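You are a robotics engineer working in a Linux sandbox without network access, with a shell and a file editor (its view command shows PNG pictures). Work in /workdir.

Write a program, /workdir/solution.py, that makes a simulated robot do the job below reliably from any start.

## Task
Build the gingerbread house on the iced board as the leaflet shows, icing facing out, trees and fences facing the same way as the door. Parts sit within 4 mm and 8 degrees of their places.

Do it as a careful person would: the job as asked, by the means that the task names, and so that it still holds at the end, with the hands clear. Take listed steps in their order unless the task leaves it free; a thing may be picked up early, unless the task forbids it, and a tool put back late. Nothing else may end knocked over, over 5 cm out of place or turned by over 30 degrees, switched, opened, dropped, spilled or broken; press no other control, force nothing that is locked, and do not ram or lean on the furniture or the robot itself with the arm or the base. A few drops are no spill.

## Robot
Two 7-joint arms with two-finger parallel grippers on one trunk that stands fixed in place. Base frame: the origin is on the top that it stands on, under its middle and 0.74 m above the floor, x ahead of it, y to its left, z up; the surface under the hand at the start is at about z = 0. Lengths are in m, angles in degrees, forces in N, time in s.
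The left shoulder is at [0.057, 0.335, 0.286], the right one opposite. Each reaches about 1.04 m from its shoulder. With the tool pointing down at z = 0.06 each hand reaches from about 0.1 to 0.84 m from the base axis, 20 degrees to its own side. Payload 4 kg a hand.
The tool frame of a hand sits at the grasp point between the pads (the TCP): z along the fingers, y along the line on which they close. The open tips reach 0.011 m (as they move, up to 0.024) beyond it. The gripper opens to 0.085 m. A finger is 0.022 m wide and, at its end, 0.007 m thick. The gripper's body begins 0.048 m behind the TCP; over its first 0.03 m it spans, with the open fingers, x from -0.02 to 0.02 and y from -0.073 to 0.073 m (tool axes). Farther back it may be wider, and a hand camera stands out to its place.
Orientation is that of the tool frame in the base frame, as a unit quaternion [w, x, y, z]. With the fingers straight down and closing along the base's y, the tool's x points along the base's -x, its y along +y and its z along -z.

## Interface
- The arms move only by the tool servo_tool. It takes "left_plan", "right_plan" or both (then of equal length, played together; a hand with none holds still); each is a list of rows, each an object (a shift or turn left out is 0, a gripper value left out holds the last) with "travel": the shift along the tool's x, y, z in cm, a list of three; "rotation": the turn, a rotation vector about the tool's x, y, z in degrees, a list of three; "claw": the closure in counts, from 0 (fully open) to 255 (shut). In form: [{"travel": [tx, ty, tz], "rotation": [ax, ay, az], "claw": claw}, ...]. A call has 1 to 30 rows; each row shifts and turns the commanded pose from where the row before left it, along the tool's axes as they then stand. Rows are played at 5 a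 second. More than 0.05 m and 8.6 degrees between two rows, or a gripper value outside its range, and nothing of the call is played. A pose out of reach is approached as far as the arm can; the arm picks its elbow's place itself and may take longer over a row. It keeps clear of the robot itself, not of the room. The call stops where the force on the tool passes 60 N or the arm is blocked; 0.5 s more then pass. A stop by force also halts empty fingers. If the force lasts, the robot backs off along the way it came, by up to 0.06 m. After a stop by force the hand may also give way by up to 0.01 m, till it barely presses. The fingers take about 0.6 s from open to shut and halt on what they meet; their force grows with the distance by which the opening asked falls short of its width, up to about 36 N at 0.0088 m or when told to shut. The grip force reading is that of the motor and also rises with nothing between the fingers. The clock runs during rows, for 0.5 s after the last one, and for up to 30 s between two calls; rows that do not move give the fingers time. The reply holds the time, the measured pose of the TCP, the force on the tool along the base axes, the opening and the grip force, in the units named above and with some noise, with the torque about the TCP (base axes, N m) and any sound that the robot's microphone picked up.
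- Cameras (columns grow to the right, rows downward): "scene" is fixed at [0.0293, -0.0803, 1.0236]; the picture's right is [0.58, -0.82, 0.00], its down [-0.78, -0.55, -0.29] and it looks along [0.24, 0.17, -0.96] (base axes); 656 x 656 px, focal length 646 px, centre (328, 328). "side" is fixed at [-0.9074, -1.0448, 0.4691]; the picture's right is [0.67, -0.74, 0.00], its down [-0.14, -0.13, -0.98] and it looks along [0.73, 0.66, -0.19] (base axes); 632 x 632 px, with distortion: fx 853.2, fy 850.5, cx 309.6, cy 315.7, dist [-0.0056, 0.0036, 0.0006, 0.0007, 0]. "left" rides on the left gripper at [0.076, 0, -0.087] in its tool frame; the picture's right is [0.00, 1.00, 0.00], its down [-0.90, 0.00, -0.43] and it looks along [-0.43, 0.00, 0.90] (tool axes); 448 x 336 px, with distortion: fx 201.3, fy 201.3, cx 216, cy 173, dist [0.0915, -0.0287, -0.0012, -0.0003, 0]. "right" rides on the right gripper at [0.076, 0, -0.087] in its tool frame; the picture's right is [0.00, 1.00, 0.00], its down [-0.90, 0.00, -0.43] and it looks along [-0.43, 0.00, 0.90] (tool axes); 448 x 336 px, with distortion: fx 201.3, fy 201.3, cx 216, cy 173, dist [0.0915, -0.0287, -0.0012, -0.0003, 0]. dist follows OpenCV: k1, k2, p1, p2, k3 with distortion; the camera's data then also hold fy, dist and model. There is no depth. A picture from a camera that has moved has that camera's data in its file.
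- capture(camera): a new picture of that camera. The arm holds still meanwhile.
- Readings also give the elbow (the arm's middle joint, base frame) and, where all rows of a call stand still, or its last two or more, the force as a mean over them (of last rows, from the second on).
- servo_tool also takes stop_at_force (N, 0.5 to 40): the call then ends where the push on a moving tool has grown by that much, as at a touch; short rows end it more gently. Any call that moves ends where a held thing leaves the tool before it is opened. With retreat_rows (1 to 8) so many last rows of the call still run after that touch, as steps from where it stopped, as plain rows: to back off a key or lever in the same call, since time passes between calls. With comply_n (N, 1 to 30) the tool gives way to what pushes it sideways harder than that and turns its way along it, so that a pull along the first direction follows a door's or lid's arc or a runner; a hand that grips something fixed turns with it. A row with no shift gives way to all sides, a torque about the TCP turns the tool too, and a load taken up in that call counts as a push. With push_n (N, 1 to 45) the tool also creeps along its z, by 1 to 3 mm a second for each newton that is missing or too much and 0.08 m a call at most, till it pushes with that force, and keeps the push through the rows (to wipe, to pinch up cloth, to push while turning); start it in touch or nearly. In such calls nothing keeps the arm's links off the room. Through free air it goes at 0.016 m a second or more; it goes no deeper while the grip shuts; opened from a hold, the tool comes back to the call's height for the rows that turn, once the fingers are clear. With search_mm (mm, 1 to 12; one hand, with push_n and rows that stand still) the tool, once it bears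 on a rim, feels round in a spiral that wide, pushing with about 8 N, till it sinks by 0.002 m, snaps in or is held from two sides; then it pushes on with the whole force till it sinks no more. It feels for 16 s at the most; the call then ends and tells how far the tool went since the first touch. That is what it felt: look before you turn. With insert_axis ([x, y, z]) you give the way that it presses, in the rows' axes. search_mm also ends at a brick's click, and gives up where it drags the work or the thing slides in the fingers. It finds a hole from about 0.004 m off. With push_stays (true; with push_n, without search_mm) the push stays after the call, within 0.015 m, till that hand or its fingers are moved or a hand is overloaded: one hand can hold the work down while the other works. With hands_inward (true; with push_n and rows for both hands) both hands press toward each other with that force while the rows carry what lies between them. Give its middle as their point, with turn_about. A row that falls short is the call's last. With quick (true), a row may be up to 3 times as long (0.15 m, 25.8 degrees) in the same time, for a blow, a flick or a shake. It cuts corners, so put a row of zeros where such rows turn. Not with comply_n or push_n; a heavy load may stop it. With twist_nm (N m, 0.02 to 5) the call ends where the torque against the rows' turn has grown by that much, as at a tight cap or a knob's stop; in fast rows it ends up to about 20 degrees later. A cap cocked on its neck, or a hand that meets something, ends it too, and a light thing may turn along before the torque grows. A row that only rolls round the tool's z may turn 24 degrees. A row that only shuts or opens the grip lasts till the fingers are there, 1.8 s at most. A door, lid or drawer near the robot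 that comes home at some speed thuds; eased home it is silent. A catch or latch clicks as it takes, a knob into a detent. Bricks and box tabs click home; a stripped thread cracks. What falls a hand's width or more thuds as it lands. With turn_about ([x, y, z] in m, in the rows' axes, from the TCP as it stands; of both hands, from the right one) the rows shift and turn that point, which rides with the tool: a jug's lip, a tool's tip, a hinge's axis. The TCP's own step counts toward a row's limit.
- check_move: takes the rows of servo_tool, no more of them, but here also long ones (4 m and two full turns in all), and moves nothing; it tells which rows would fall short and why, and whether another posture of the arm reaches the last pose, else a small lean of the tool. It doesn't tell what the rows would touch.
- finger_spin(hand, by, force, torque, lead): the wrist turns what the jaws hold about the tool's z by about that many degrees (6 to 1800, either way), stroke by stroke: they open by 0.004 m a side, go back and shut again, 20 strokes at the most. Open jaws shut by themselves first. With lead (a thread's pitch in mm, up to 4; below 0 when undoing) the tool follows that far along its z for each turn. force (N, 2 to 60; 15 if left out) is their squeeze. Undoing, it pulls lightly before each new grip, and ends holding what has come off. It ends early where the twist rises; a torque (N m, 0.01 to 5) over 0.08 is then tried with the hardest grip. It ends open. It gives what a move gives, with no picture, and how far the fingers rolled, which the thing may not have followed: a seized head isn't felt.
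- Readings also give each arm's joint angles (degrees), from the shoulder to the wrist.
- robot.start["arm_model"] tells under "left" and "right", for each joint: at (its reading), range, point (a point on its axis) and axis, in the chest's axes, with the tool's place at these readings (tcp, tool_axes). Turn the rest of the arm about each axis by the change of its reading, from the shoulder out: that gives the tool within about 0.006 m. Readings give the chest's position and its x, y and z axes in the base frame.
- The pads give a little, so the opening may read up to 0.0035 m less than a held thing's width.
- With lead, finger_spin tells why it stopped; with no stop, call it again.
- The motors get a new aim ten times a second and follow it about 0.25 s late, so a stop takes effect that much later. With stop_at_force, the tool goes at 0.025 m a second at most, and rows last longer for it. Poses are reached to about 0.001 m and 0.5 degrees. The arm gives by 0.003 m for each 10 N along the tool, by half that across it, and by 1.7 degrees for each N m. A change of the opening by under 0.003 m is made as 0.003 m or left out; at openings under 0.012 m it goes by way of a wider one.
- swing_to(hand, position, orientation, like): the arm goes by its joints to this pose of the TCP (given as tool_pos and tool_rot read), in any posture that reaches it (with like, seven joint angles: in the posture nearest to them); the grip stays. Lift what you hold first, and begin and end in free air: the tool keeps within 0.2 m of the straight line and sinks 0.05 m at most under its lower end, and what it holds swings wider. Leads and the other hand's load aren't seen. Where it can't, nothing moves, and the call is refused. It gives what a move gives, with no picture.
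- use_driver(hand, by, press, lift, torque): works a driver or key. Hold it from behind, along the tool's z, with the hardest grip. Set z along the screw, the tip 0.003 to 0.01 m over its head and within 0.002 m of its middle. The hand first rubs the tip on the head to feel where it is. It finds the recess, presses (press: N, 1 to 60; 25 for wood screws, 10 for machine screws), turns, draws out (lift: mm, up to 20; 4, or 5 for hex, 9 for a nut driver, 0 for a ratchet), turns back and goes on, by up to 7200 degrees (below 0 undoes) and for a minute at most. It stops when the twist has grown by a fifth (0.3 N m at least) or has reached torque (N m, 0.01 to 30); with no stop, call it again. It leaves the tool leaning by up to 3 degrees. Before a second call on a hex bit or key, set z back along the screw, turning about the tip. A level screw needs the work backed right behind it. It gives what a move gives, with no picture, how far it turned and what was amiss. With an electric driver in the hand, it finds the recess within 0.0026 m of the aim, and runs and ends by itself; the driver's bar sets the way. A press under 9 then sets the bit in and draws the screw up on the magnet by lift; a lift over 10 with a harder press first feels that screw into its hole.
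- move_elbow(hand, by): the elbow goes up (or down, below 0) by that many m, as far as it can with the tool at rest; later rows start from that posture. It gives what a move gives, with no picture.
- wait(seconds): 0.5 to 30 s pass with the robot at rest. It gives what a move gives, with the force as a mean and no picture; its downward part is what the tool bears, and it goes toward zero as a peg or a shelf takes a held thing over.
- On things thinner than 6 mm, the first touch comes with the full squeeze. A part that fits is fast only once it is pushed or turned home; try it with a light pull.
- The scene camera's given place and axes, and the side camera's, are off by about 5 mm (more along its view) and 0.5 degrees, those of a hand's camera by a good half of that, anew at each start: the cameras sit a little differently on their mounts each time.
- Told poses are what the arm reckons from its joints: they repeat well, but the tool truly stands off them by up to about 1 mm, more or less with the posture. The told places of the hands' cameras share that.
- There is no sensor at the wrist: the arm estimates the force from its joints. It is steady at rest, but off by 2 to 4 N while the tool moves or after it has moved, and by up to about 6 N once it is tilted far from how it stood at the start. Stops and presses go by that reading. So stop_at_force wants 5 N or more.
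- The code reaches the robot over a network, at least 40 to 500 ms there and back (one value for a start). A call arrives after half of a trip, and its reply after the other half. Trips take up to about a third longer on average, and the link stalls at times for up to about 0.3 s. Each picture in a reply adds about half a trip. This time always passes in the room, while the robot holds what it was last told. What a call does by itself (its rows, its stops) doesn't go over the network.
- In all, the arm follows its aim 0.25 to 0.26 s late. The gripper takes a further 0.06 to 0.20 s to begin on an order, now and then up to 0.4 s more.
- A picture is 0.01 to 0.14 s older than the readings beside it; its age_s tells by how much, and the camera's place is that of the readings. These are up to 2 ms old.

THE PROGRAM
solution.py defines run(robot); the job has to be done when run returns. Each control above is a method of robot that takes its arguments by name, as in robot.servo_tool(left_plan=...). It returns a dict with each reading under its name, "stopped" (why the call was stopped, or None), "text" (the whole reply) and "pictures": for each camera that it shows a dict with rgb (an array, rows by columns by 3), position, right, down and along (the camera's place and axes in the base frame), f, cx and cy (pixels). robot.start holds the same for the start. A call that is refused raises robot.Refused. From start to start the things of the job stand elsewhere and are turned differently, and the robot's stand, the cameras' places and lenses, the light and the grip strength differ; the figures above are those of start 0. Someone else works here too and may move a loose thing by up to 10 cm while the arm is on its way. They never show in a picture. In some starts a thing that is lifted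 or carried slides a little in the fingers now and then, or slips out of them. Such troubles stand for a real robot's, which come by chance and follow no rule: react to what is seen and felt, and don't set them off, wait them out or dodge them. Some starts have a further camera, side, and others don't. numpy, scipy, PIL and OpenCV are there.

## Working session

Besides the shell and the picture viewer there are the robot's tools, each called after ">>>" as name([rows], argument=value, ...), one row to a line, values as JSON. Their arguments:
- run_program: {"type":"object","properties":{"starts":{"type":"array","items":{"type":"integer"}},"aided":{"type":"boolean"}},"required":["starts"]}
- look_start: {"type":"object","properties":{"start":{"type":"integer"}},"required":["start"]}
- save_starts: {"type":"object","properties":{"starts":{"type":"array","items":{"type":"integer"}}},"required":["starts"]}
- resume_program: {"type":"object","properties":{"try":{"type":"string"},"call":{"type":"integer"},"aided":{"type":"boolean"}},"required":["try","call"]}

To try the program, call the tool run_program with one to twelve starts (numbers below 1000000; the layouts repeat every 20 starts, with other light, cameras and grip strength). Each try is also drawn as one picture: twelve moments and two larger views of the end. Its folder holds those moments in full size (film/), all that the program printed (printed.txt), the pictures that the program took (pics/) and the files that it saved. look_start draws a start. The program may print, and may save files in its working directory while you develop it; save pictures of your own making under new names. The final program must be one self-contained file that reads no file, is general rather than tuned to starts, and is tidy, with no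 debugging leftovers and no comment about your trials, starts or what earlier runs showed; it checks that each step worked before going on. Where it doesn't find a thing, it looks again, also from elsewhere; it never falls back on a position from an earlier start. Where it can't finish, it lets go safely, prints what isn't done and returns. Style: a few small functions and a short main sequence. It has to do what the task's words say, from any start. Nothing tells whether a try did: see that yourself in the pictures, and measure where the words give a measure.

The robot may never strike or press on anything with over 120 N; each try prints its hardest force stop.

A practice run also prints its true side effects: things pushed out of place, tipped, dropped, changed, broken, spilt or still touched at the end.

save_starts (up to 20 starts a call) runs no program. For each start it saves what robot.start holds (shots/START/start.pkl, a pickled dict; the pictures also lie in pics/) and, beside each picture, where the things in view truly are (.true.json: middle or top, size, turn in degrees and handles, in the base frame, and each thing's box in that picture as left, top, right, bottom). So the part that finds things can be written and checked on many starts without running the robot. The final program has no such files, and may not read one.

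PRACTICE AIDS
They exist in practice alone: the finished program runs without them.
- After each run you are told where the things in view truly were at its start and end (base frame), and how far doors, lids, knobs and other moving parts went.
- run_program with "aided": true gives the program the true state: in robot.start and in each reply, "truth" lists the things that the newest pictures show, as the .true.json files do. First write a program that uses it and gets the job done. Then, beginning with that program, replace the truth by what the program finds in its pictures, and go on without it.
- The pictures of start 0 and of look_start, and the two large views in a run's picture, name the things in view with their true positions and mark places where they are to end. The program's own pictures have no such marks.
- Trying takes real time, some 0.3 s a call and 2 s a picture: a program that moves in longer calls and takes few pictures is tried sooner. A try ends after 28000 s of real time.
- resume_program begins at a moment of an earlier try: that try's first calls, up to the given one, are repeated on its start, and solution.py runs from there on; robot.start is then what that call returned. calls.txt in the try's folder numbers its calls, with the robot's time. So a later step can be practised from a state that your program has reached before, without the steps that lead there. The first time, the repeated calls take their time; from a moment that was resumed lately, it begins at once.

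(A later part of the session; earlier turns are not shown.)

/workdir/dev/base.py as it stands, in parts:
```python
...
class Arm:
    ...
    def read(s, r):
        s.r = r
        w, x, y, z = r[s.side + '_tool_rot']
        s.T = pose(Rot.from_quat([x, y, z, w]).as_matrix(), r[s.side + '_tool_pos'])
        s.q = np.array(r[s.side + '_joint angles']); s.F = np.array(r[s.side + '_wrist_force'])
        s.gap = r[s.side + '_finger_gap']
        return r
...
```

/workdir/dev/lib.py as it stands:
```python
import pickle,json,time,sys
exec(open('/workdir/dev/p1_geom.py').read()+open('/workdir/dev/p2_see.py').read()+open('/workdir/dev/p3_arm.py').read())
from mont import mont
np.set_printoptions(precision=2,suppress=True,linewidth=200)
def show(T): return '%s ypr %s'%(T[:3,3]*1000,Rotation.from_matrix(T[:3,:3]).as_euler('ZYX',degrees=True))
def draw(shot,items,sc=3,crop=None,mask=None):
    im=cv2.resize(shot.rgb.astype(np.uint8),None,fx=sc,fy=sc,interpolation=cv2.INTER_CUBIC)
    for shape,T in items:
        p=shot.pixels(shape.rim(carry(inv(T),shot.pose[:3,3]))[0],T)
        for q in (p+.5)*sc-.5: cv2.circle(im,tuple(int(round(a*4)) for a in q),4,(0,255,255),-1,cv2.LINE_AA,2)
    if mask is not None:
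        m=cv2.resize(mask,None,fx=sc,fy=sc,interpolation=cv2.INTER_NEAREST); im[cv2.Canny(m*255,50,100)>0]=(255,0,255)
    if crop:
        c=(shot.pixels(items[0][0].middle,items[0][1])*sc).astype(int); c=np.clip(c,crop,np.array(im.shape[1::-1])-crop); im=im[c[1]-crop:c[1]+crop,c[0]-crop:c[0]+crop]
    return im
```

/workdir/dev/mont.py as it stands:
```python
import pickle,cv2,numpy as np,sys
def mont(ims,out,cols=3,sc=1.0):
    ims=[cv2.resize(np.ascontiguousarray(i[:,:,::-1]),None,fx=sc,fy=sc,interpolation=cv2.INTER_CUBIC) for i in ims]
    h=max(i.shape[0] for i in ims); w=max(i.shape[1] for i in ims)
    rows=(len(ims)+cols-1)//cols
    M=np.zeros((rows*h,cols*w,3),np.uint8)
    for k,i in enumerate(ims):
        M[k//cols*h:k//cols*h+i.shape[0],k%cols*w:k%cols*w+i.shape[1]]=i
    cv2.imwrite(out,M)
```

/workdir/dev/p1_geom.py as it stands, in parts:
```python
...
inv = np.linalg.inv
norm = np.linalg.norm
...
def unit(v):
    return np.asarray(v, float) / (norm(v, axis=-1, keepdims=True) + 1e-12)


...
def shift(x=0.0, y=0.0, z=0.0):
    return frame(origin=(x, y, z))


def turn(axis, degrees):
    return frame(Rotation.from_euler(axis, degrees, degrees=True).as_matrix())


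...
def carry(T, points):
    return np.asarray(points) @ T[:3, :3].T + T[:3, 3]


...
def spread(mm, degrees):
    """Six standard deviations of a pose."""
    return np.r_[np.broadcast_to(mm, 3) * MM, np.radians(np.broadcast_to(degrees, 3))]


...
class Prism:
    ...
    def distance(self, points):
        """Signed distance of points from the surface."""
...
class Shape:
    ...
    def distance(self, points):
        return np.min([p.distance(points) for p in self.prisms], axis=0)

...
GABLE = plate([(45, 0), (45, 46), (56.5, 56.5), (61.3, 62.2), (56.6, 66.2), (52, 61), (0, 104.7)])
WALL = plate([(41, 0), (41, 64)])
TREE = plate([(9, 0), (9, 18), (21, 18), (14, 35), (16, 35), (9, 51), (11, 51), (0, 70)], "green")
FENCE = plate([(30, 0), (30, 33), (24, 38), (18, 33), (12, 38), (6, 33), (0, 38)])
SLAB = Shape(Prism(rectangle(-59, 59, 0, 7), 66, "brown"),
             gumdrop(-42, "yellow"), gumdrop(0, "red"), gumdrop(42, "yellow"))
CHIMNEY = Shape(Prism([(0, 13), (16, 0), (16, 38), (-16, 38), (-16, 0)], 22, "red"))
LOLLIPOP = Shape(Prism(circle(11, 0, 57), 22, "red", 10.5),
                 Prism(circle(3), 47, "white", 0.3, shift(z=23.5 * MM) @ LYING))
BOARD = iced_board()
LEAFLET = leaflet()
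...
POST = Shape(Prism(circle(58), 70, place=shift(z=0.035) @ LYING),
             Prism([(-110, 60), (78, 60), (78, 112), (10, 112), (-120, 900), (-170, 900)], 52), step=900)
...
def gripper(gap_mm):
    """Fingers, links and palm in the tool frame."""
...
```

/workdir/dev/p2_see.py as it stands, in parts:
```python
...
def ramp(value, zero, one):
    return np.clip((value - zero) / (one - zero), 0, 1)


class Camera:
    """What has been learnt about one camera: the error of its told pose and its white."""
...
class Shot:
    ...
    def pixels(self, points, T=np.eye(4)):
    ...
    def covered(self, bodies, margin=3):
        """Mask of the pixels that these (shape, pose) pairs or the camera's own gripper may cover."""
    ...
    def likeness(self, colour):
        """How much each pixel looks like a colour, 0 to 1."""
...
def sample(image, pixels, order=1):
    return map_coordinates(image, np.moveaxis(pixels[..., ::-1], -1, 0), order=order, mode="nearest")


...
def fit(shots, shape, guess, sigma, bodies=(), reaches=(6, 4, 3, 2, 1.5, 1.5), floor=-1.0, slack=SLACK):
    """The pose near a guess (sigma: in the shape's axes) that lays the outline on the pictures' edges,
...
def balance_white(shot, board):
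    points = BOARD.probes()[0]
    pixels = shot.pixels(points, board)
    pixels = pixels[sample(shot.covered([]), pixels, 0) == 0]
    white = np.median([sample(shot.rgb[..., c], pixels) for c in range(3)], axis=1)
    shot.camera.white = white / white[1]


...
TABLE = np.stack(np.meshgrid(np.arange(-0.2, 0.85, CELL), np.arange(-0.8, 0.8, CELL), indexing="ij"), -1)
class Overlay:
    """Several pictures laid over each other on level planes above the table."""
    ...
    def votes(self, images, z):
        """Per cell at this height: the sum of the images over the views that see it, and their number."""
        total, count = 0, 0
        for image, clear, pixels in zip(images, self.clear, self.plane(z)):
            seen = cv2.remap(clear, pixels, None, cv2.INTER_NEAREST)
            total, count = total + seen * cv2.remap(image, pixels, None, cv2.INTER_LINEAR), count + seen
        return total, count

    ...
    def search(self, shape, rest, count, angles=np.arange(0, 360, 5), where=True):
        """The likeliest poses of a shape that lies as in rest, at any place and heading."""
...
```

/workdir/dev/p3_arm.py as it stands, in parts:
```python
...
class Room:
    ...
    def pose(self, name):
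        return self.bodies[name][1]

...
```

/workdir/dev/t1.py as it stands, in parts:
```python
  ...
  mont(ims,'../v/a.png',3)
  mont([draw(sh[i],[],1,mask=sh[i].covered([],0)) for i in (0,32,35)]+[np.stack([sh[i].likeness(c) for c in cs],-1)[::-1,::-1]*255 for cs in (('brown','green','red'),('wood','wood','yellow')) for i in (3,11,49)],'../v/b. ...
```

```bash
cd /workdir/dev; cat >> lib.py <<'E'
def load(run):
    D=pickle.load(open(f'/workdir/runs/{run}/log.pkl','rb')); cams={}; shots=[]
    for d in D['shots']:
        c=cams.setdefault(d['cam'],Camera(spread(3,.4) if d['tool'] is not None else spread(8,.6)))
        c.white=d['white']; c.mount=d['mount']
        P=d['told']; s=Shot(dict(right=P[:3,0],down=P[:3,1],along=P[:3,2],position=P[:3,3],rgb=d['rgb'],f=d['focal'][0],fy=d['focal'][1],cx=d['centre'][0],cy=d['centre'][1],dist=d['dist']),c,d['tool'],d['gap'])
        s.others=[(gripper(85),T) for T in d['others']]; s.balls=d['balls']; s.tag=d['tag']; s.nudge=d.get('nudge',np.eye(4)); shots.append(s)
    return D,shots,list(cams.values())
E
cat > t5.py <<'E'
exec(open('lib.py').read())
D,S,C=load('010_start3'); s=S[0]
for sc,T in Overlay([s]).search(BOARD,shift(z=.018),4): print(sc,show(T))
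mont([draw(s,[],1,mask=s.covered([]))],'../v/a.png',1)
E
python t5.py
```

```text
0.09246041 [721. 649.  18.] ypr [155.   0.   0.]
0.08170123 [727. 646.  18.] ypr [-105.    0.    0.]
0.08157876 [718. 625.  18.] ypr [95.  0.  0.]
0.074972756 [706. 649.  18.] ypr [-100.    0.    0.]
```

View /workdir/v/a.png

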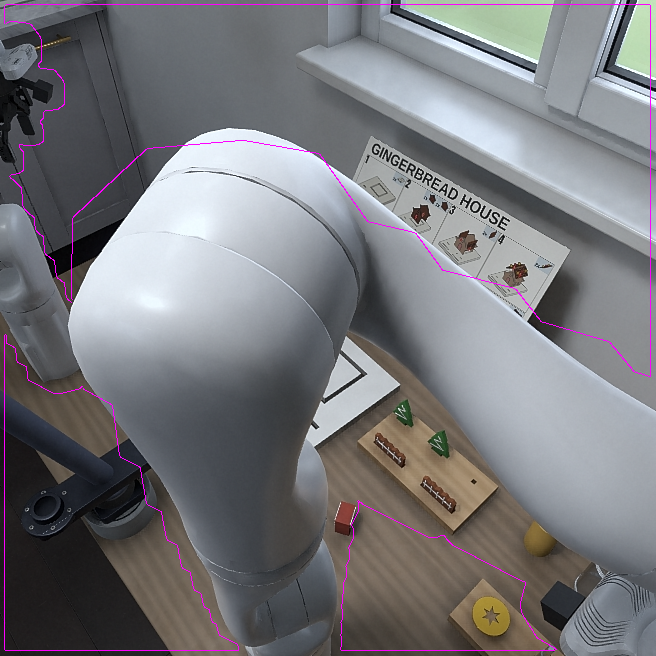

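```bash
cd /workdir/dev; cat >> lib.py <<'E'
import glob
def truth(i):
    seen={}
    for f in glob.glob(f'/workdir/shots/{i%20}/pics/*.true.json'):
        for t in json.load(open(f))['things']: seen[(t['name'],tuple(t['centre']))]=t
    return list(seen.values())
def survey(run):
    D,S,C=load(run)
    for c,m in zip(C,D['mounts']): c.mount=m
    board,_=fit([s for s in S if s.tag=='near'],BOARD,D['bodies']['board']@np.eye(4),spread([20,20,20],[.5,.5,5]),reaches=(16,12,8,6,4,3,2,1.5))
    for c in C[1:]: balance_white([s for s in S if s.camera is c][1],board)
    return D,S,C,board
E
cat > t6.py <<'E'
exec(open('lib.py').read())
STAND=shift(z=.006); LIE=shift(z=.011)@turn('x',82)@shift(z=-.057)
for i in map(int,sys.argv[1:]):
    D,S,C,board=survey(f'010_start{i}' if i<10 else '009_start12'); th=truth(i)
    t=time.time(); O=Overlay(S,[(POST,np.eye(4))])
    print('start',i)
    for shape,rest,name,n in ((GABLE,STAND,'gable',2),(SLAB,np.eye(4),'slab',2),(WALL,STAND,'wall',2),(FENCE,STAND,'fence',2),(TREE,STAND,'tree',2),(CHIMNEY,np.eye(4),'chimney',1),(LOLLIPOP,LIE,'lolli',1)):
        t=time.time(); F=O.search(shape,rest,n+2); t1=time.time()-t; out=''
        for sc,T in F:
            T,sup=fit(S,shape,T,spread([4,4,4 if shape is LOLLIPOP else .5],[.3,8,.3] if shape is LOLLIPOP else [.3,.3,5]),floor=.021 if rest is STAND else -1)
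            c=carry(T,shape.middle); d=min(norm(c[:2]-x['centre'][:2]) for x in th if name in x['name'])
            out+=' | %.2f %.2f %5.1f'%(sc,sup,d*1000)
        print('  %-8s %.1fs %.1fs'%(name,t1,time.time()-t-t1),out)
E
python t6.py 0 2 12
```

```text
start 0
  gable    1.0s 0.4s  | 0.49 0.79   1.3 | 0.47 0.80   1.1 | 0.35 0.28  27.7 | 0.35 0.33  65.5
  slab     0.5s 0.6s  | 0.63 0.74   0.8 | 0.58 0.81   1.0 | 0.21 0.18  17.1 | 0.21 0.29  28.1
  wall     0.0s 0.4s  | 0.72 0.89   0.5 | 0.63 0.85   0.8 | 0.46 0.36  31.1 | 0.42 0.31  81.4
  fence    0.1s 0.4s  | 0.77 0.87   1.0 | 0.68 0.93   2.1 | 0.68 0.45 547.5 | 0.63 0.56 565.5
  tree     0.3s 0.5s  | 0.78 0.83   0.8 | 0.74 0.80   1.6 | 0.64 0.83   0.8 | 0.61 0.82   0.8
  chimney  0.1s 0.3s  | 0.64 0.71   1.6 | 0.58 0.74   1.2 | 0.46 0.25   1.8
  lolli    0.1s 0.3s  | 0.42 0.96   1.1 | 0.36 0.53  22.1 | 0.31 0.19  91.7
start 2
  gable    0.8s 0.4s  | 0.65 0.91   0.9 | 0.60 0.87   0.7 | 0.35 0.16  33.3 | 0.34 0.39  30.1
  slab     0.5s 0.6s  | 0.55 0.79   0.1 | 0.43 0.73   0.7 | 0.21 0.20  15.7 | 0.20 0.31  26.7
  wall     0.1s 0.4s  | 0.78 0.91   0.3 | 0.71 0.89   0.9 | 0.51 0.30  62.9 | 0.45 0.34  66.3
  fence    0.0s 0.4s  | 0.72 0.88   1.3 | 0.72 0.84   1.5 | 0.58 0.47 526.7 | 0.51 0.37 543.3
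  tree     0.4s 0.7s  | 0.76 0.78   1.3 | 0.72 0.76   1.7 | 0.52 0.42   2.3 | 0.49 0.80   1.3
  chimney  0.1s 0.3s  | 0.66 0.73   1.0 | 0.48 0.57   1.4 | 0.48 0.59   1.7
  lolli    0.3s 0.3s  | 0.34 0.95   1.8 | 0.27 0.19 384.5 | 0.26 0.20 434.3
start 12
  gable    0.8s 0.4s  | 0.62 0.80   0.3 | 0.54 0.87   0.4 | 0.37 0.19  32.0 | 0.25 0.15  40.7
  slab     0.7s 0.6s  | 0.54 0.79   0.3 | 0.27 0.72   0.9 | 0.19 0.17  77.0 | 0.18 0.16  20.3
  wall     0.0s 0.4s  | 0.80 0.87   0.7 | 0.78 0.91   0.4 | 0.48 0.39  35.4 | 0.47 0.51  11.6
  fence    0.1s 0.4s  | 0.66 0.81   1.0 | 0.61 0.85   0.6 | 0.50 0.45  23.4 | 0.46 0.51  22.8
  tree     0.5s 0.4s  | 0.69 0.76   0.7 | 0.62 0.72   0.8 | 0.48 0.72   0.4 | 0.47 0.38   0.5
  chimney  0.1s 0.3s  | 0.56 0.64   0.5 | 0.43 0.28 520.0 | 0.42 0.60   0.9
  lolli    0.2s 0.3s  | 0.32 0.88   0.8 | 0.30 0.20 168.3 | 0.29 0.18 186.1
```

```bash
cd /workdir/dev; cat > t7.py <<'E'
exec(open('lib.py').read())
STAND=shift(z=.006)
def face_share(shots,T,points,side,image,bodies):
    total=weight=0
    for shot in shots:
        eye=carry(inv(T),shot.pose[:3,3]); facing=unit(eye-points.mean(0))[1]*side
        if facing>0.15:
            px=shot.pixels(points+(0,side*.0035,0),T); w=(sample(shot.covered(bodies,0),px,0)==0)*facing*shot.focal[0]/norm(eye)
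            total+=(w*sample(image(shot),px)).sum(); weight+=w.sum()
    return total/max(weight,1e-9), weight/len(points)
ims=[]
for i in (0,1,2,4,5,6,7,8,9):
    D,S,C,board=survey(f'010_start{i}'); th=truth(i); out=''
    for t in sorted(th,key=lambda t:t['name']):
        shape={'door gable':GABLE,'window gable':GABLE,'gingerbread wall':WALL,'biscuit tree':TREE,'biscuit fence':FENCE}.get(t['name'])
        if not shape: continue
        T=shift(*t['centre'][:2],.006)@turn('z',t['yaw'])
        g=np.mgrid[-.05:.05:.002,0:1,.022:.1:.002].reshape(3,-1).T; g=g[shape.distance(g)<-.0034]
        c=shape.prisms[0].colour
        f=[face_share(S,T,g,s,lambda sh:1-sh.likeness(c),[]) for s in (-1,1)]
        out+=' %s %.2f(%d)/%.2f(%d)'%(t['name'].split()[-1][0],f[0][0],f[0][1],f[1][0],f[1][1])
        if shape is GABLE: out+=' %s R%.2f'%(t['name'][0],face_share(S,T,g[(abs(g[:,0])<.008)&(g[:,2]<.04)],-1,lambda sh:sh.likeness('red'),[])[0])
    print(i,out)
    if i in (0,2,5,6):
        O=Overlay(S,[]); W=[cv2.erode(s.likeness('wood').astype(np.float32),np.ones((2,2))) for s in S]
        h=np.zeros(TABLE.shape[:2]); up=np.ones(h.shape,bool)
        for z in np.arange(0.003,0.28,0.012):
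            tot,cnt=O.votes(W,z); up&=tot<0.9; h[up]=z+.012
        ims.append(cv2.applyColorMap((h/.29*255).astype(np.uint8),cv2.COLORMAP_JET)[::-1,::-1,::-1])
mont(ims,'../v/a.png',2,1.5)
E
python t7.py
```

```text
0  f 0.86(1938)/0.00(90) f 0.96(492)/0.01(128) t 0.31(1733)/0.00(0) t 0.40(1284)/0.00(0) g 0.33(1342)/0.00(0) d R0.99 w 0.51(766)/0.00(0) w 0.48(1323)/0.00(0) g 0.39(857)/0.00(0) w R0.00
1  f 0.93(396)/0.01(292) f 0.94(238)/0.01(253) t 0.34(456)/0.00(0) t 0.37(436)/0.00(0) g 0.29(1059)/0.00(0) d R0.99 w 0.43(673)/0.00(0) w 0.42(1215)/0.00(0) g 0.34(979)/0.00(0) w R0.00
2  f 0.93(1021)/0.01(224) f 0.94(531)/0.00(195) t 0.40(1692)/0.00(0) t 0.60(943)/0.00(0) g 0.31(887)/0.00(0) d R1.00 w 0.47(596)/0.00(0) w 0.47(944)/0.00(0) g 0.40(897)/0.00(0) w R0.00
4  f 0.94(315)/0.01(276) f 0.93(360)/0.01(87) t 0.41(1051)/0.00(0) t 0.58(297)/0.00(0) g 0.31(996)/0.00(0) d R1.00 w 0.50(297)/0.00(0) w 0.45(737)/0.00(11) g 0.57(429)/0.00(0) w R0.00
5  f 0.95(123)/0.01(806) f 0.84(154)/0.00(220) t 0.15(231)/0.07(562) t 0.20(191)/0.19(313) g 0.31(1549)/0.00(0) d R0.99 w 0.43(482)/0.00(0) w 0.39(1292)/0.00(0) g 0.35(911)/0.00(0) w R0.01
6  f 0.95(445)/0.09(301) f 0.84(126)/0.14(94) t 0.32(1306)/0.00(0) t 0.33(847)/0.00(0) g 0.31(1280)/0.00(0) d R0.98 w 0.53(440)/0.00(0) w 0.46(1062)/0.00(0) g 0.37(732)/0.00(0) w R0.00
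7  f 0.99(975)/0.00(0) f 0.97(399)/0.00(0) t 0.38(1422)/0.00(0) t 0.38(1060)/0.00(0) g 0.40(987)/0.00(0) d R0.97 w 0.57(429)/0.04(78) w 0.56(359)/0.03(174) g 0.58(419)/0.00(0) w R0.00
8  f 0.91(646)/0.00(0) f 0.94(717)/0.00(0) t 0.42(1412)/0.00(0) t 0.57(892)/0.00(0) g 0.35(1586)/0.00(0) d R0.99 w 0.48(836)/0.00(0) w 0.43(1215)/0.00(0) g 0.36(1041)/0.00(0) w R0.00
9  f 0.92(948)/0.00(0) f 0.92(1146)/0.00(0) t 0.41(1967)/0.00(0) t 0.43(1222)/0.00(0) g 0.30(1637)/0.00(0) d R0.99 w 0.41(914)/0.00(0) w 0.37(1099)/0.00(0) g 0.31(1045)/0.00(0) w R0.00
```

View /workdir/v/a.png

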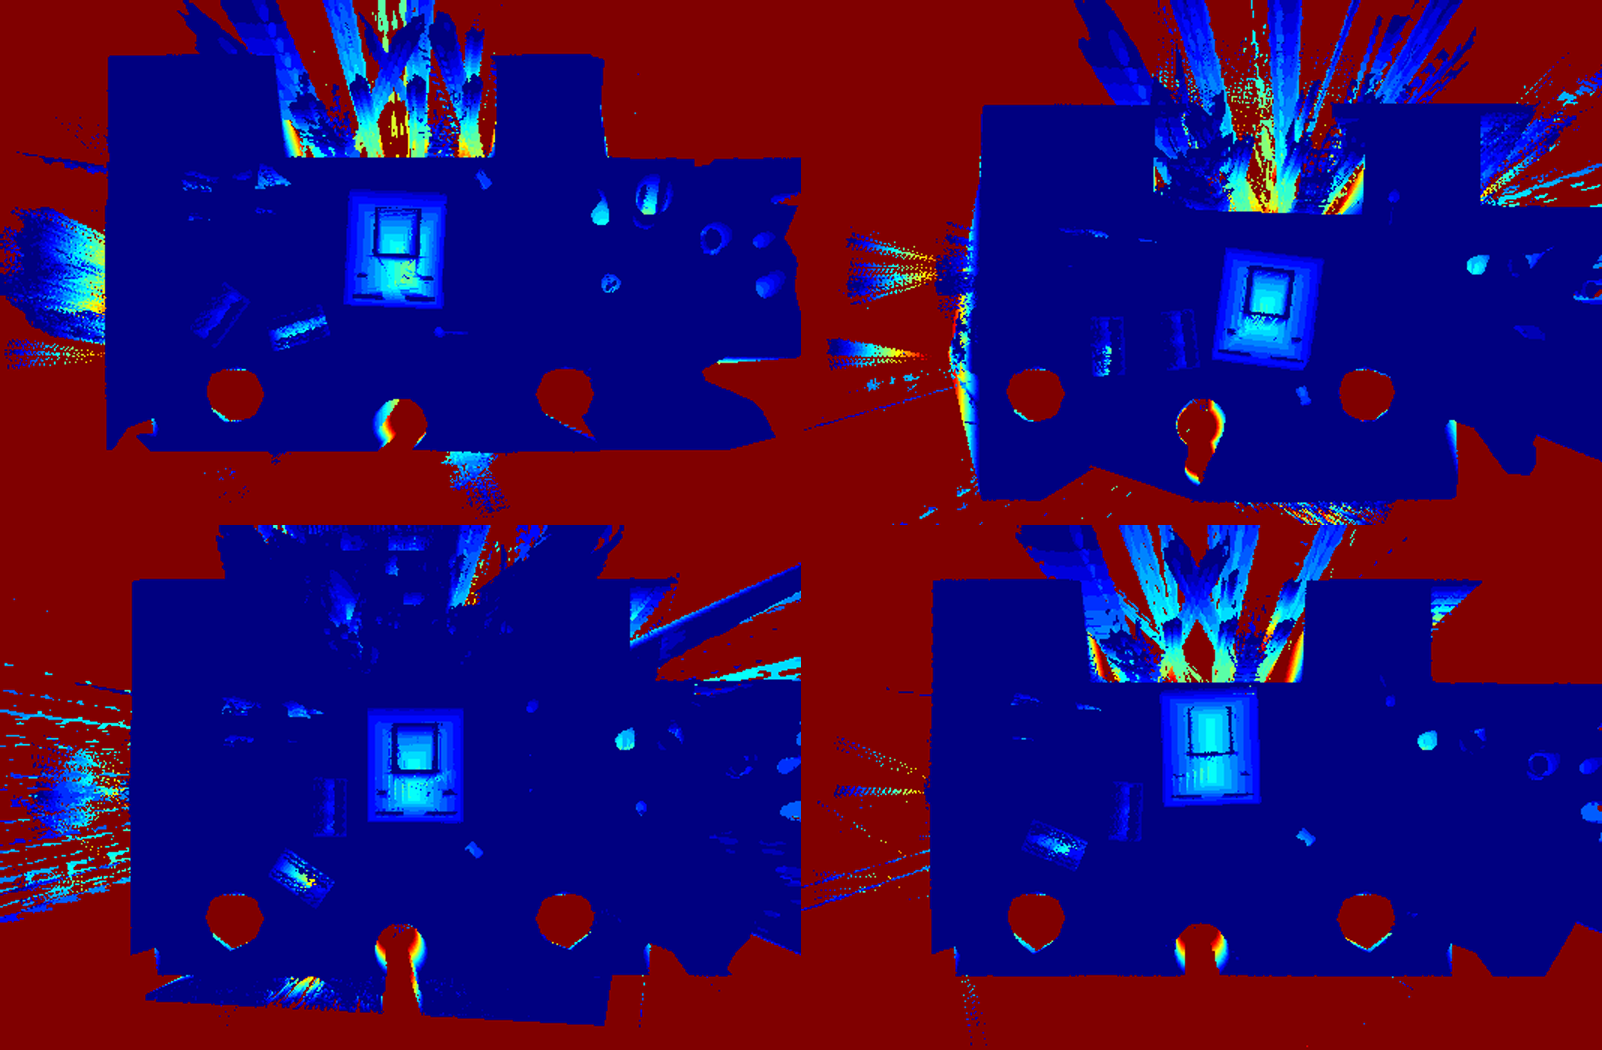

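```bash
cd /workdir/dev; cat > t7.py <<'E'
exec(open('lib.py').read())
ims=[];pics=[]
def bare(s):
    rgb=cv2.GaussianBlur(s.rgb,(0,0),1.2)/s.camera.white.astype(np.float32)
    r,g,b=np.log(rgb+5).transpose(2,0,1)
    loose=(s.likeness('wood')>.9)&(s.likeness('white')<.6)&(s.covered([])==0)
    if loose.sum()<500: return np.zeros(g.shape,np.float32)
    u,v=r-g,b-g
    d=np.hypot(u-np.median(u[loose]),v-np.median(v[loose]))
    return (ramp(d,.075,.05)*(g<np.median(g[loose])+.45)).astype(np.float32)
for i in (0,2,5,6):
    D,S,C,board=survey(f'010_start{i}'); th=truth(i)
    bodies=[(BOARD,board),(LEAFLET,D['bodies']['leaflet']),(POST,np.eye(4))]
    O=Overlay(S,bodies); W=[bare(s) for s in S]
    h=np.zeros(TABLE.shape[:2]); up=np.ones(h.shape,bool)
    for z in (.006,.03,.06,.09):
        tot,cnt=O.votes(W,z); up&=(tot<=0.5*cnt); h[up]=z+.03
    ims.append(cv2.applyColorMap((h/.13*255).astype(np.uint8),cv2.COLORMAP_JET)[::-1,::-1,::-1])
    pics+=[np.concatenate([S[k].rgb,np.repeat(W[k][...,None]*255,3,2)],0).astype(np.uint8) for k in (13,)]
mont(ims,'../v/a.png',2,1.2); mont(pics,'../v/b.png',4,.8)
a,b=cv2.imread('../v/a.png'),cv2.imread('../v/b.png'); w=max(a.shape[1],b.shape[1])
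cv2.imwrite('../v/a.png',np.concatenate([np.pad(x,((0,0),(0,w-x.shape[1]),(0,0))) for x in (a,b)]))
E
python t7.py
```

```text
(no output)
```

View /workdir/v/a.png

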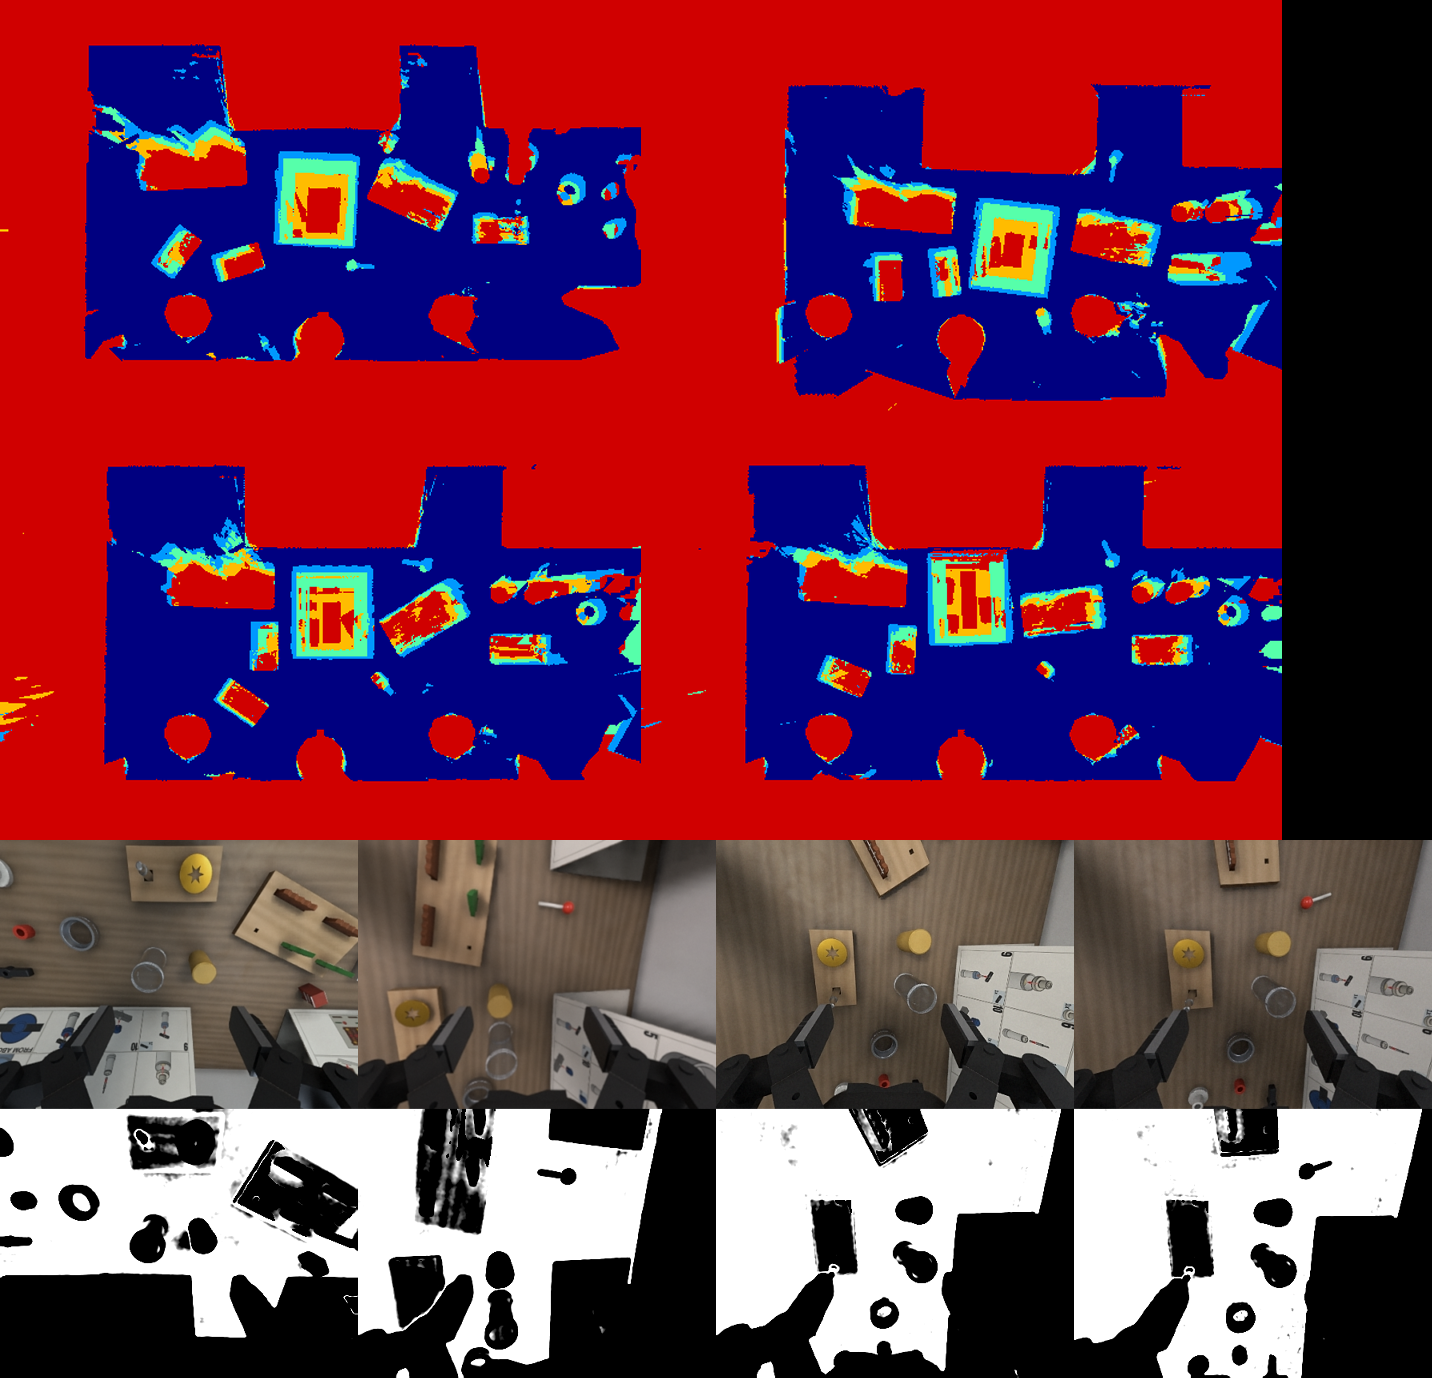

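```bash
cd /workdir/dev; wc -l *.py; cat build.sh; cat p1_geom.py
```

```text
   42 ba.py
   66 base.py
   17 col.py
   44 dbg.py
   18 e1.py
   49 e2.py
   36 e3.py
  110 e4.py
   26 e5.py
   33 e6.py
    8 e7.py
    8 f2.py
   16 face.py
   35 lib.py
    9 mont.py
  237 p1_geom.py
  247 p2_see.py
  275 p3_arm.py
   53 p4_site.py
   35 t1.py
   29 t2.py
   20 t3.py
   15 t4.py
    4 t5.py
   13 t6.py
   22 t7.py
   39 vis0.py
 1506 total
#!/bin/bash
cd /workdir/dev; cat "$@" > ../solution.py; python -c "compile(open('../solution.py').read(),'s','exec')" && wc -l ../solution.py
from functools import lru_cache

import cv2
import numpy as np
from scipy.ndimage import map_coordinates
from scipy.spatial.transform import Rotation

MM = 0.001
UP = np.array([0.0, 0.0, 1.0])
inv = np.linalg.inv
norm = np.linalg.norm


# ---------------------------------------------------------------- poses

def unit(v):
    return np.asarray(v, float) / (norm(v, axis=-1, keepdims=True) + 1e-12)


def frame(axes=np.eye(3), origin=(0, 0, 0)):
    T = np.eye(4)
    T[:3, :3], T[:3, 3] = axes, origin
    return T


def shift(x=0.0, y=0.0, z=0.0):
    return frame(origin=(x, y, z))


def turn(axis, degrees):
    return frame(Rotation.from_euler(axis, degrees, degrees=True).as_matrix())


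def motion(twist):
    """The pose that a shift and a rotation vector stand for."""
    return frame(Rotation.from_rotvec(twist[3:]).as_matrix(), twist[:3])


def twist_of(T):
    return np.r_[T[:3, 3], Rotation.from_matrix(T[:3, :3]).as_rotvec()]


def adjoint(T):
    R = T[:3, :3]
    return np.block([[R, np.cross(T[:3, 3], R.T).T], [np.zeros((3, 3)), R]])


def carry(T, points):
    return np.asarray(points) @ T[:3, :3].T + T[:3, 3]


def apart(A, B):
    """Distance (m) and angle (degrees) between two poses."""
    d = twist_of(inv(A) @ B)
    return norm(d[:3]), np.degrees(norm(d[3:]))


def spread(mm, degrees):
    """Six standard deviations of a pose."""
    return np.r_[np.broadcast_to(mm, 3) * MM, np.radians(np.broadcast_to(degrees, 3))]


DOWN = turn("y", 180)
LYING = turn("x", 90)


# ---------------------------------------------------------------- shapes

def rectangle(x0, x1, z0, z1):
    return [(x0, z0), (x1, z0), (x1, z1), (x0, z1)]


def circle(radius, x=0, z=0):
    angles = np.radians(np.arange(0, 360, 30))
    return np.c_[x + radius * np.cos(angles), z + radius * np.sin(angles)]


def mirrored(right_half):
    return right_half + [(-x, z) for x, z in right_half[::-1] if x]


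class Prism:
    """An outline (x, z in mm, anticlockwise) drawn out along y, with rounded edges."""

    def __init__(self, outline, thickness, colour=None, radius=0.6, place=np.eye(4)):
        self.colour, self.radius, self.place = colour, radius * MM, place
        outline = np.array(outline, float) * MM
        along = unit(np.roll(outline, -1, 0) - outline)
        self.normals = np.c_[along[:, 1], -along[:, 0]]
        before = np.roll(self.normals, 1, 0)
        mitre = (self.normals + before) / (1 + (self.normals * before).sum(1, keepdims=True))
        self.core = outline - self.radius * mitre
        self.half = thickness * MM / 2 - self.radius
        self.corners = carry(place, [[(x, y, z) for x, z in outline] for y in np.array([-0.5, 0.5]) * thickness * MM])

    def edges(self, step):
        """Rows of point, direction and the two normals that meet there, along all convex edges."""
        rows, y = [], np.array([0.0, 1.0, 0.0])
        core, normals = np.insert(self.core, 1, 0, 1), np.insert(self.normals, 1, 0, 1)
        for i, (a, b) in enumerate(zip(core, np.roll(core, -1, 0))):
            lines = [(a + s * self.half * y, b + s * self.half * y, normals[i], s * y) for s in (-1, 1)]
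            if np.cross(normals[i], normals[i - 1])[1] > 0:
                lines.append((a - self.half * y, a + self.half * y, normals[i - 1], normals[i]))
            for p, q, first, second in lines:
                n = int(np.ceil(norm(q - p) / step))
                rows += [(p + (q - p) * (k + 0.5) / n, unit(q - p), first, second) for k in range(n)]
        rows = np.array(rows) @ self.place[:3, :3].T
        rows[:, 0] += self.place[:3, 3]
        return rows

    def distance(self, points):
        """Signed distance of points from the surface."""
        p = carry(inv(self.place), points)
        side = np.roll(self.core, -1, 0) - self.core
        w = p[:, None, ::2] - self.core
        t = np.clip((w * side).sum(2) / (side * side).sum(1), 0, 1)
        across = norm(w - t[..., None] * side, axis=2).min(1)
        spans = (w[..., 1] >= 0) != (w[..., 1] >= side[:, 1])
        left = (side[:, 0] * w[..., 1] > side[:, 1] * w[..., 0]) == (side[:, 1] > 0)
        across[(spans & left).sum(1) % 2 == 1] *= -1
        d = np.c_[across, abs(p[:, 1]) - self.half]
        return norm(d.clip(0), axis=1) + d.max(1).clip(max=0) - self.radius


class Shape:
    def __init__(self, *prisms, step=2.5):
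        self.prisms = prisms
        edges = [p.edges(step * MM) for p in prisms]
        self.edges = np.concatenate(edges)
        self.radii = np.concatenate([[p.radius] * len(e) for p, e in zip(prisms, edges)])
        self.colours = np.concatenate([[p.colour] * len(e) for p, e in zip(prisms, edges)])
        self.outward = unit(self.edges[:, 2] + self.edges[:, 3])
        self.skin = self.edges[:, 0] + self.radii[:, None] * self.outward
        self.low, self.high = self.skin.min(0), self.skin.max(0)
        self.middle = (self.low + self.high) / 2

    def distance(self, points):
        return np.min([p.distance(points) for p in self.prisms], axis=0)

    def probes(self, count=70):
        """Pairs of points just inside and just outside, and the colour inside."""
        pick = np.random.default_rng(0).permutation(len(self.skin))[:count]
        skin, out = self.skin[pick], self.outward[pick]
        return skin - 3.5 * MM * out, skin + 6 * MM * out, self.colours[pick]

    def rim(self, eye):
        """The outline as seen from eye: points, outward normals and colours."""
        point, along, first, second = self.edges.transpose(1, 0, 2)
        sight = unit(point - eye)
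        on = ((first * sight).sum(1) > 0) != ((second * sight).sum(1) > 0)
        out = unit(np.cross(sight, along))
        out *= np.sign((out * (first + second)).sum(1))[:, None]
        return (point + self.radii[:, None] * out)[on], out[on], along[on], self.colours[on]


class Sheet(Shape):
    """A white thing that is known by the edges in one of its faces: rows of point, outward normal and direction."""

    def __init__(self, prism, marks, margin):
        super().__init__(prism, step=20)
        self.marks, self.margin = np.array(marks).transpose(1, 0, 2), margin * MM

    def rim(self, eye):
        return (*self.marks, np.full(self.marks.shape[1], "white"))

    def probes(self, count=110):
        points, out, _ = self.marks[:, np.random.default_rng(0).permutation(self.marks.shape[1])[:count]]
        return points - self.margin * out, points + self.margin * out, np.full(len(points), "white")


def border(x, y, width, depth, sign, step=4):
    """Marks round a rectangle (mm) that is white inside (sign 1) or outside (sign -1)."""
    rows = []
    for out in np.array([(1, 0, 0), (-1, 0, 0), (0, 1, 0), (0, -1, 0)]):
        along = out[[1, 0, 2]]
        reach, length = abs(out) @ (width, depth, 0) / 2, abs(along) @ (width, depth, 0) / 2
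        for t in np.linspace(2 - length, length - 2, int(2 * length / step) + 1):
            rows.append((((x, y, 0) + out * reach + along * t) * MM, out * sign, along))
    return rows


def iced_board():
    """The origin is the middle of its top, and the fences stand at -y."""
    cuts = [(0, 35, 90.6, 97.6), (26, -52, 6.5, 6.5), (-66, -52, 19, 7.6), (66, -52, 19, 7.6),
            (-52, -94, 61, 7.6), (52, -94, 61, 7.6)]
    marks = border(0, 0, 196, 224, 1) + border(0, 35, 75.4, 82.4, 1) + [m for cut in cuts for m in border(*cut, -1)]
    return Sheet(Prism(rectangle(-98, 98, -18, 0), 224, "white"), marks, 4.2)


def leaflet():
    """The origin is the middle of its lower edge, and it leans toward +x."""
    lean = turn("y", -60.5)[:3, :3]
    marks = [np.array(m) @ lean.T for m in border(152, 0, 304, 420, 1, 8) if m[0][0] < 0.2]
    return Sheet(Prism([(0, 0), (193, 0), (150, 265)], 420, "white"), marks, 8)


def plate(right_half, colour="brown"):
    """A flat biscuit: origin under its middle, z up, icing toward -y."""
    return Shape(Prism(mirrored(right_half), 7, colour))


def gumdrop(x, colour):
    return Prism(np.r_[circle(9, x, 15)[:7], circle(9, x, 9)[6:], [(x + 9, 9)]], 18, colour, 8.6)


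GABLE = plate([(45, 0), (45, 46), (56.5, 56.5), (61.3, 62.2), (56.6, 66.2), (52, 61), (0, 104.7)])
WALL = plate([(41, 0), (41, 64)])
TREE = plate([(9, 0), (9, 18), (21, 18), (14, 35), (16, 35), (9, 51), (11, 51), (0, 70)], "green")
FENCE = plate([(30, 0), (30, 33), (24, 38), (18, 33), (12, 38), (6, 33), (0, 38)])
SLAB = Shape(Prism(rectangle(-59, 59, 0, 7), 66, "brown"),
             gumdrop(-42, "yellow"), gumdrop(0, "red"), gumdrop(42, "yellow"))
CHIMNEY = Shape(Prism([(0, 13), (16, 0), (16, 38), (-16, 38), (-16, 0)], 22, "red"))
LOLLIPOP = Shape(Prism(circle(11, 0, 57), 22, "red", 10.5),
                 Prism(circle(3), 47, "white", 0.3, shift(z=23.5 * MM) @ LYING))
BOARD = iced_board()
LEAFLET = leaflet()
WINDOW_WALL = Shape(Prism([(193, 0), (400, 0), (400, 1200), (150, 1200), (150, 280), (193, 280)], 3000), step=900)
UNSEEN = Shape(Prism([(-900, 0), (400, 0), (400, 280), (130, 280), (35, 115), (-900, 115)], 3000), step=900)
POST = Shape(Prism(circle(58), 70, place=shift(z=0.035) @ LYING),
             Prism([(-110, 60), (78, 60), (78, 112), (10, 112), (-120, 900), (-170, 900)], 52), step=900)


def reach_of_tips(gap):
    """How far the finger tips stand beyond the TCP at this opening."""
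    return np.sqrt(0.05715 ** 2 - (gap / 2 - 0.0049) ** 2) - 0.0332


@lru_cache(None)
def gripper(gap_mm):
    """Fingers, links and palm in the tool frame."""
    y, z = gap_mm / 2, reach_of_tips(gap_mm * MM) / MM
    finger = [(y, z), (y, z - 38), (y - 1, z - 56), (y + 30, z - 62), (y + 31, z - 50), (y + 13, z - 34), (y + 7, z)]
    links = [(y - 1, z - 44), (5, -92), (63, -100), (max(63, y + 32), -72), (y + 32, z - 50)]
    prisms = [Prism(rectangle(-44, 44, -150, -72), 70, place=turn("z", 90))]
    for side in (90, -90):
        prisms += [Prism(finger, 22, place=turn("z", side)), Prism(links, 39, place=turn("z", side))]
    return Shape(*prisms, step=6)
```

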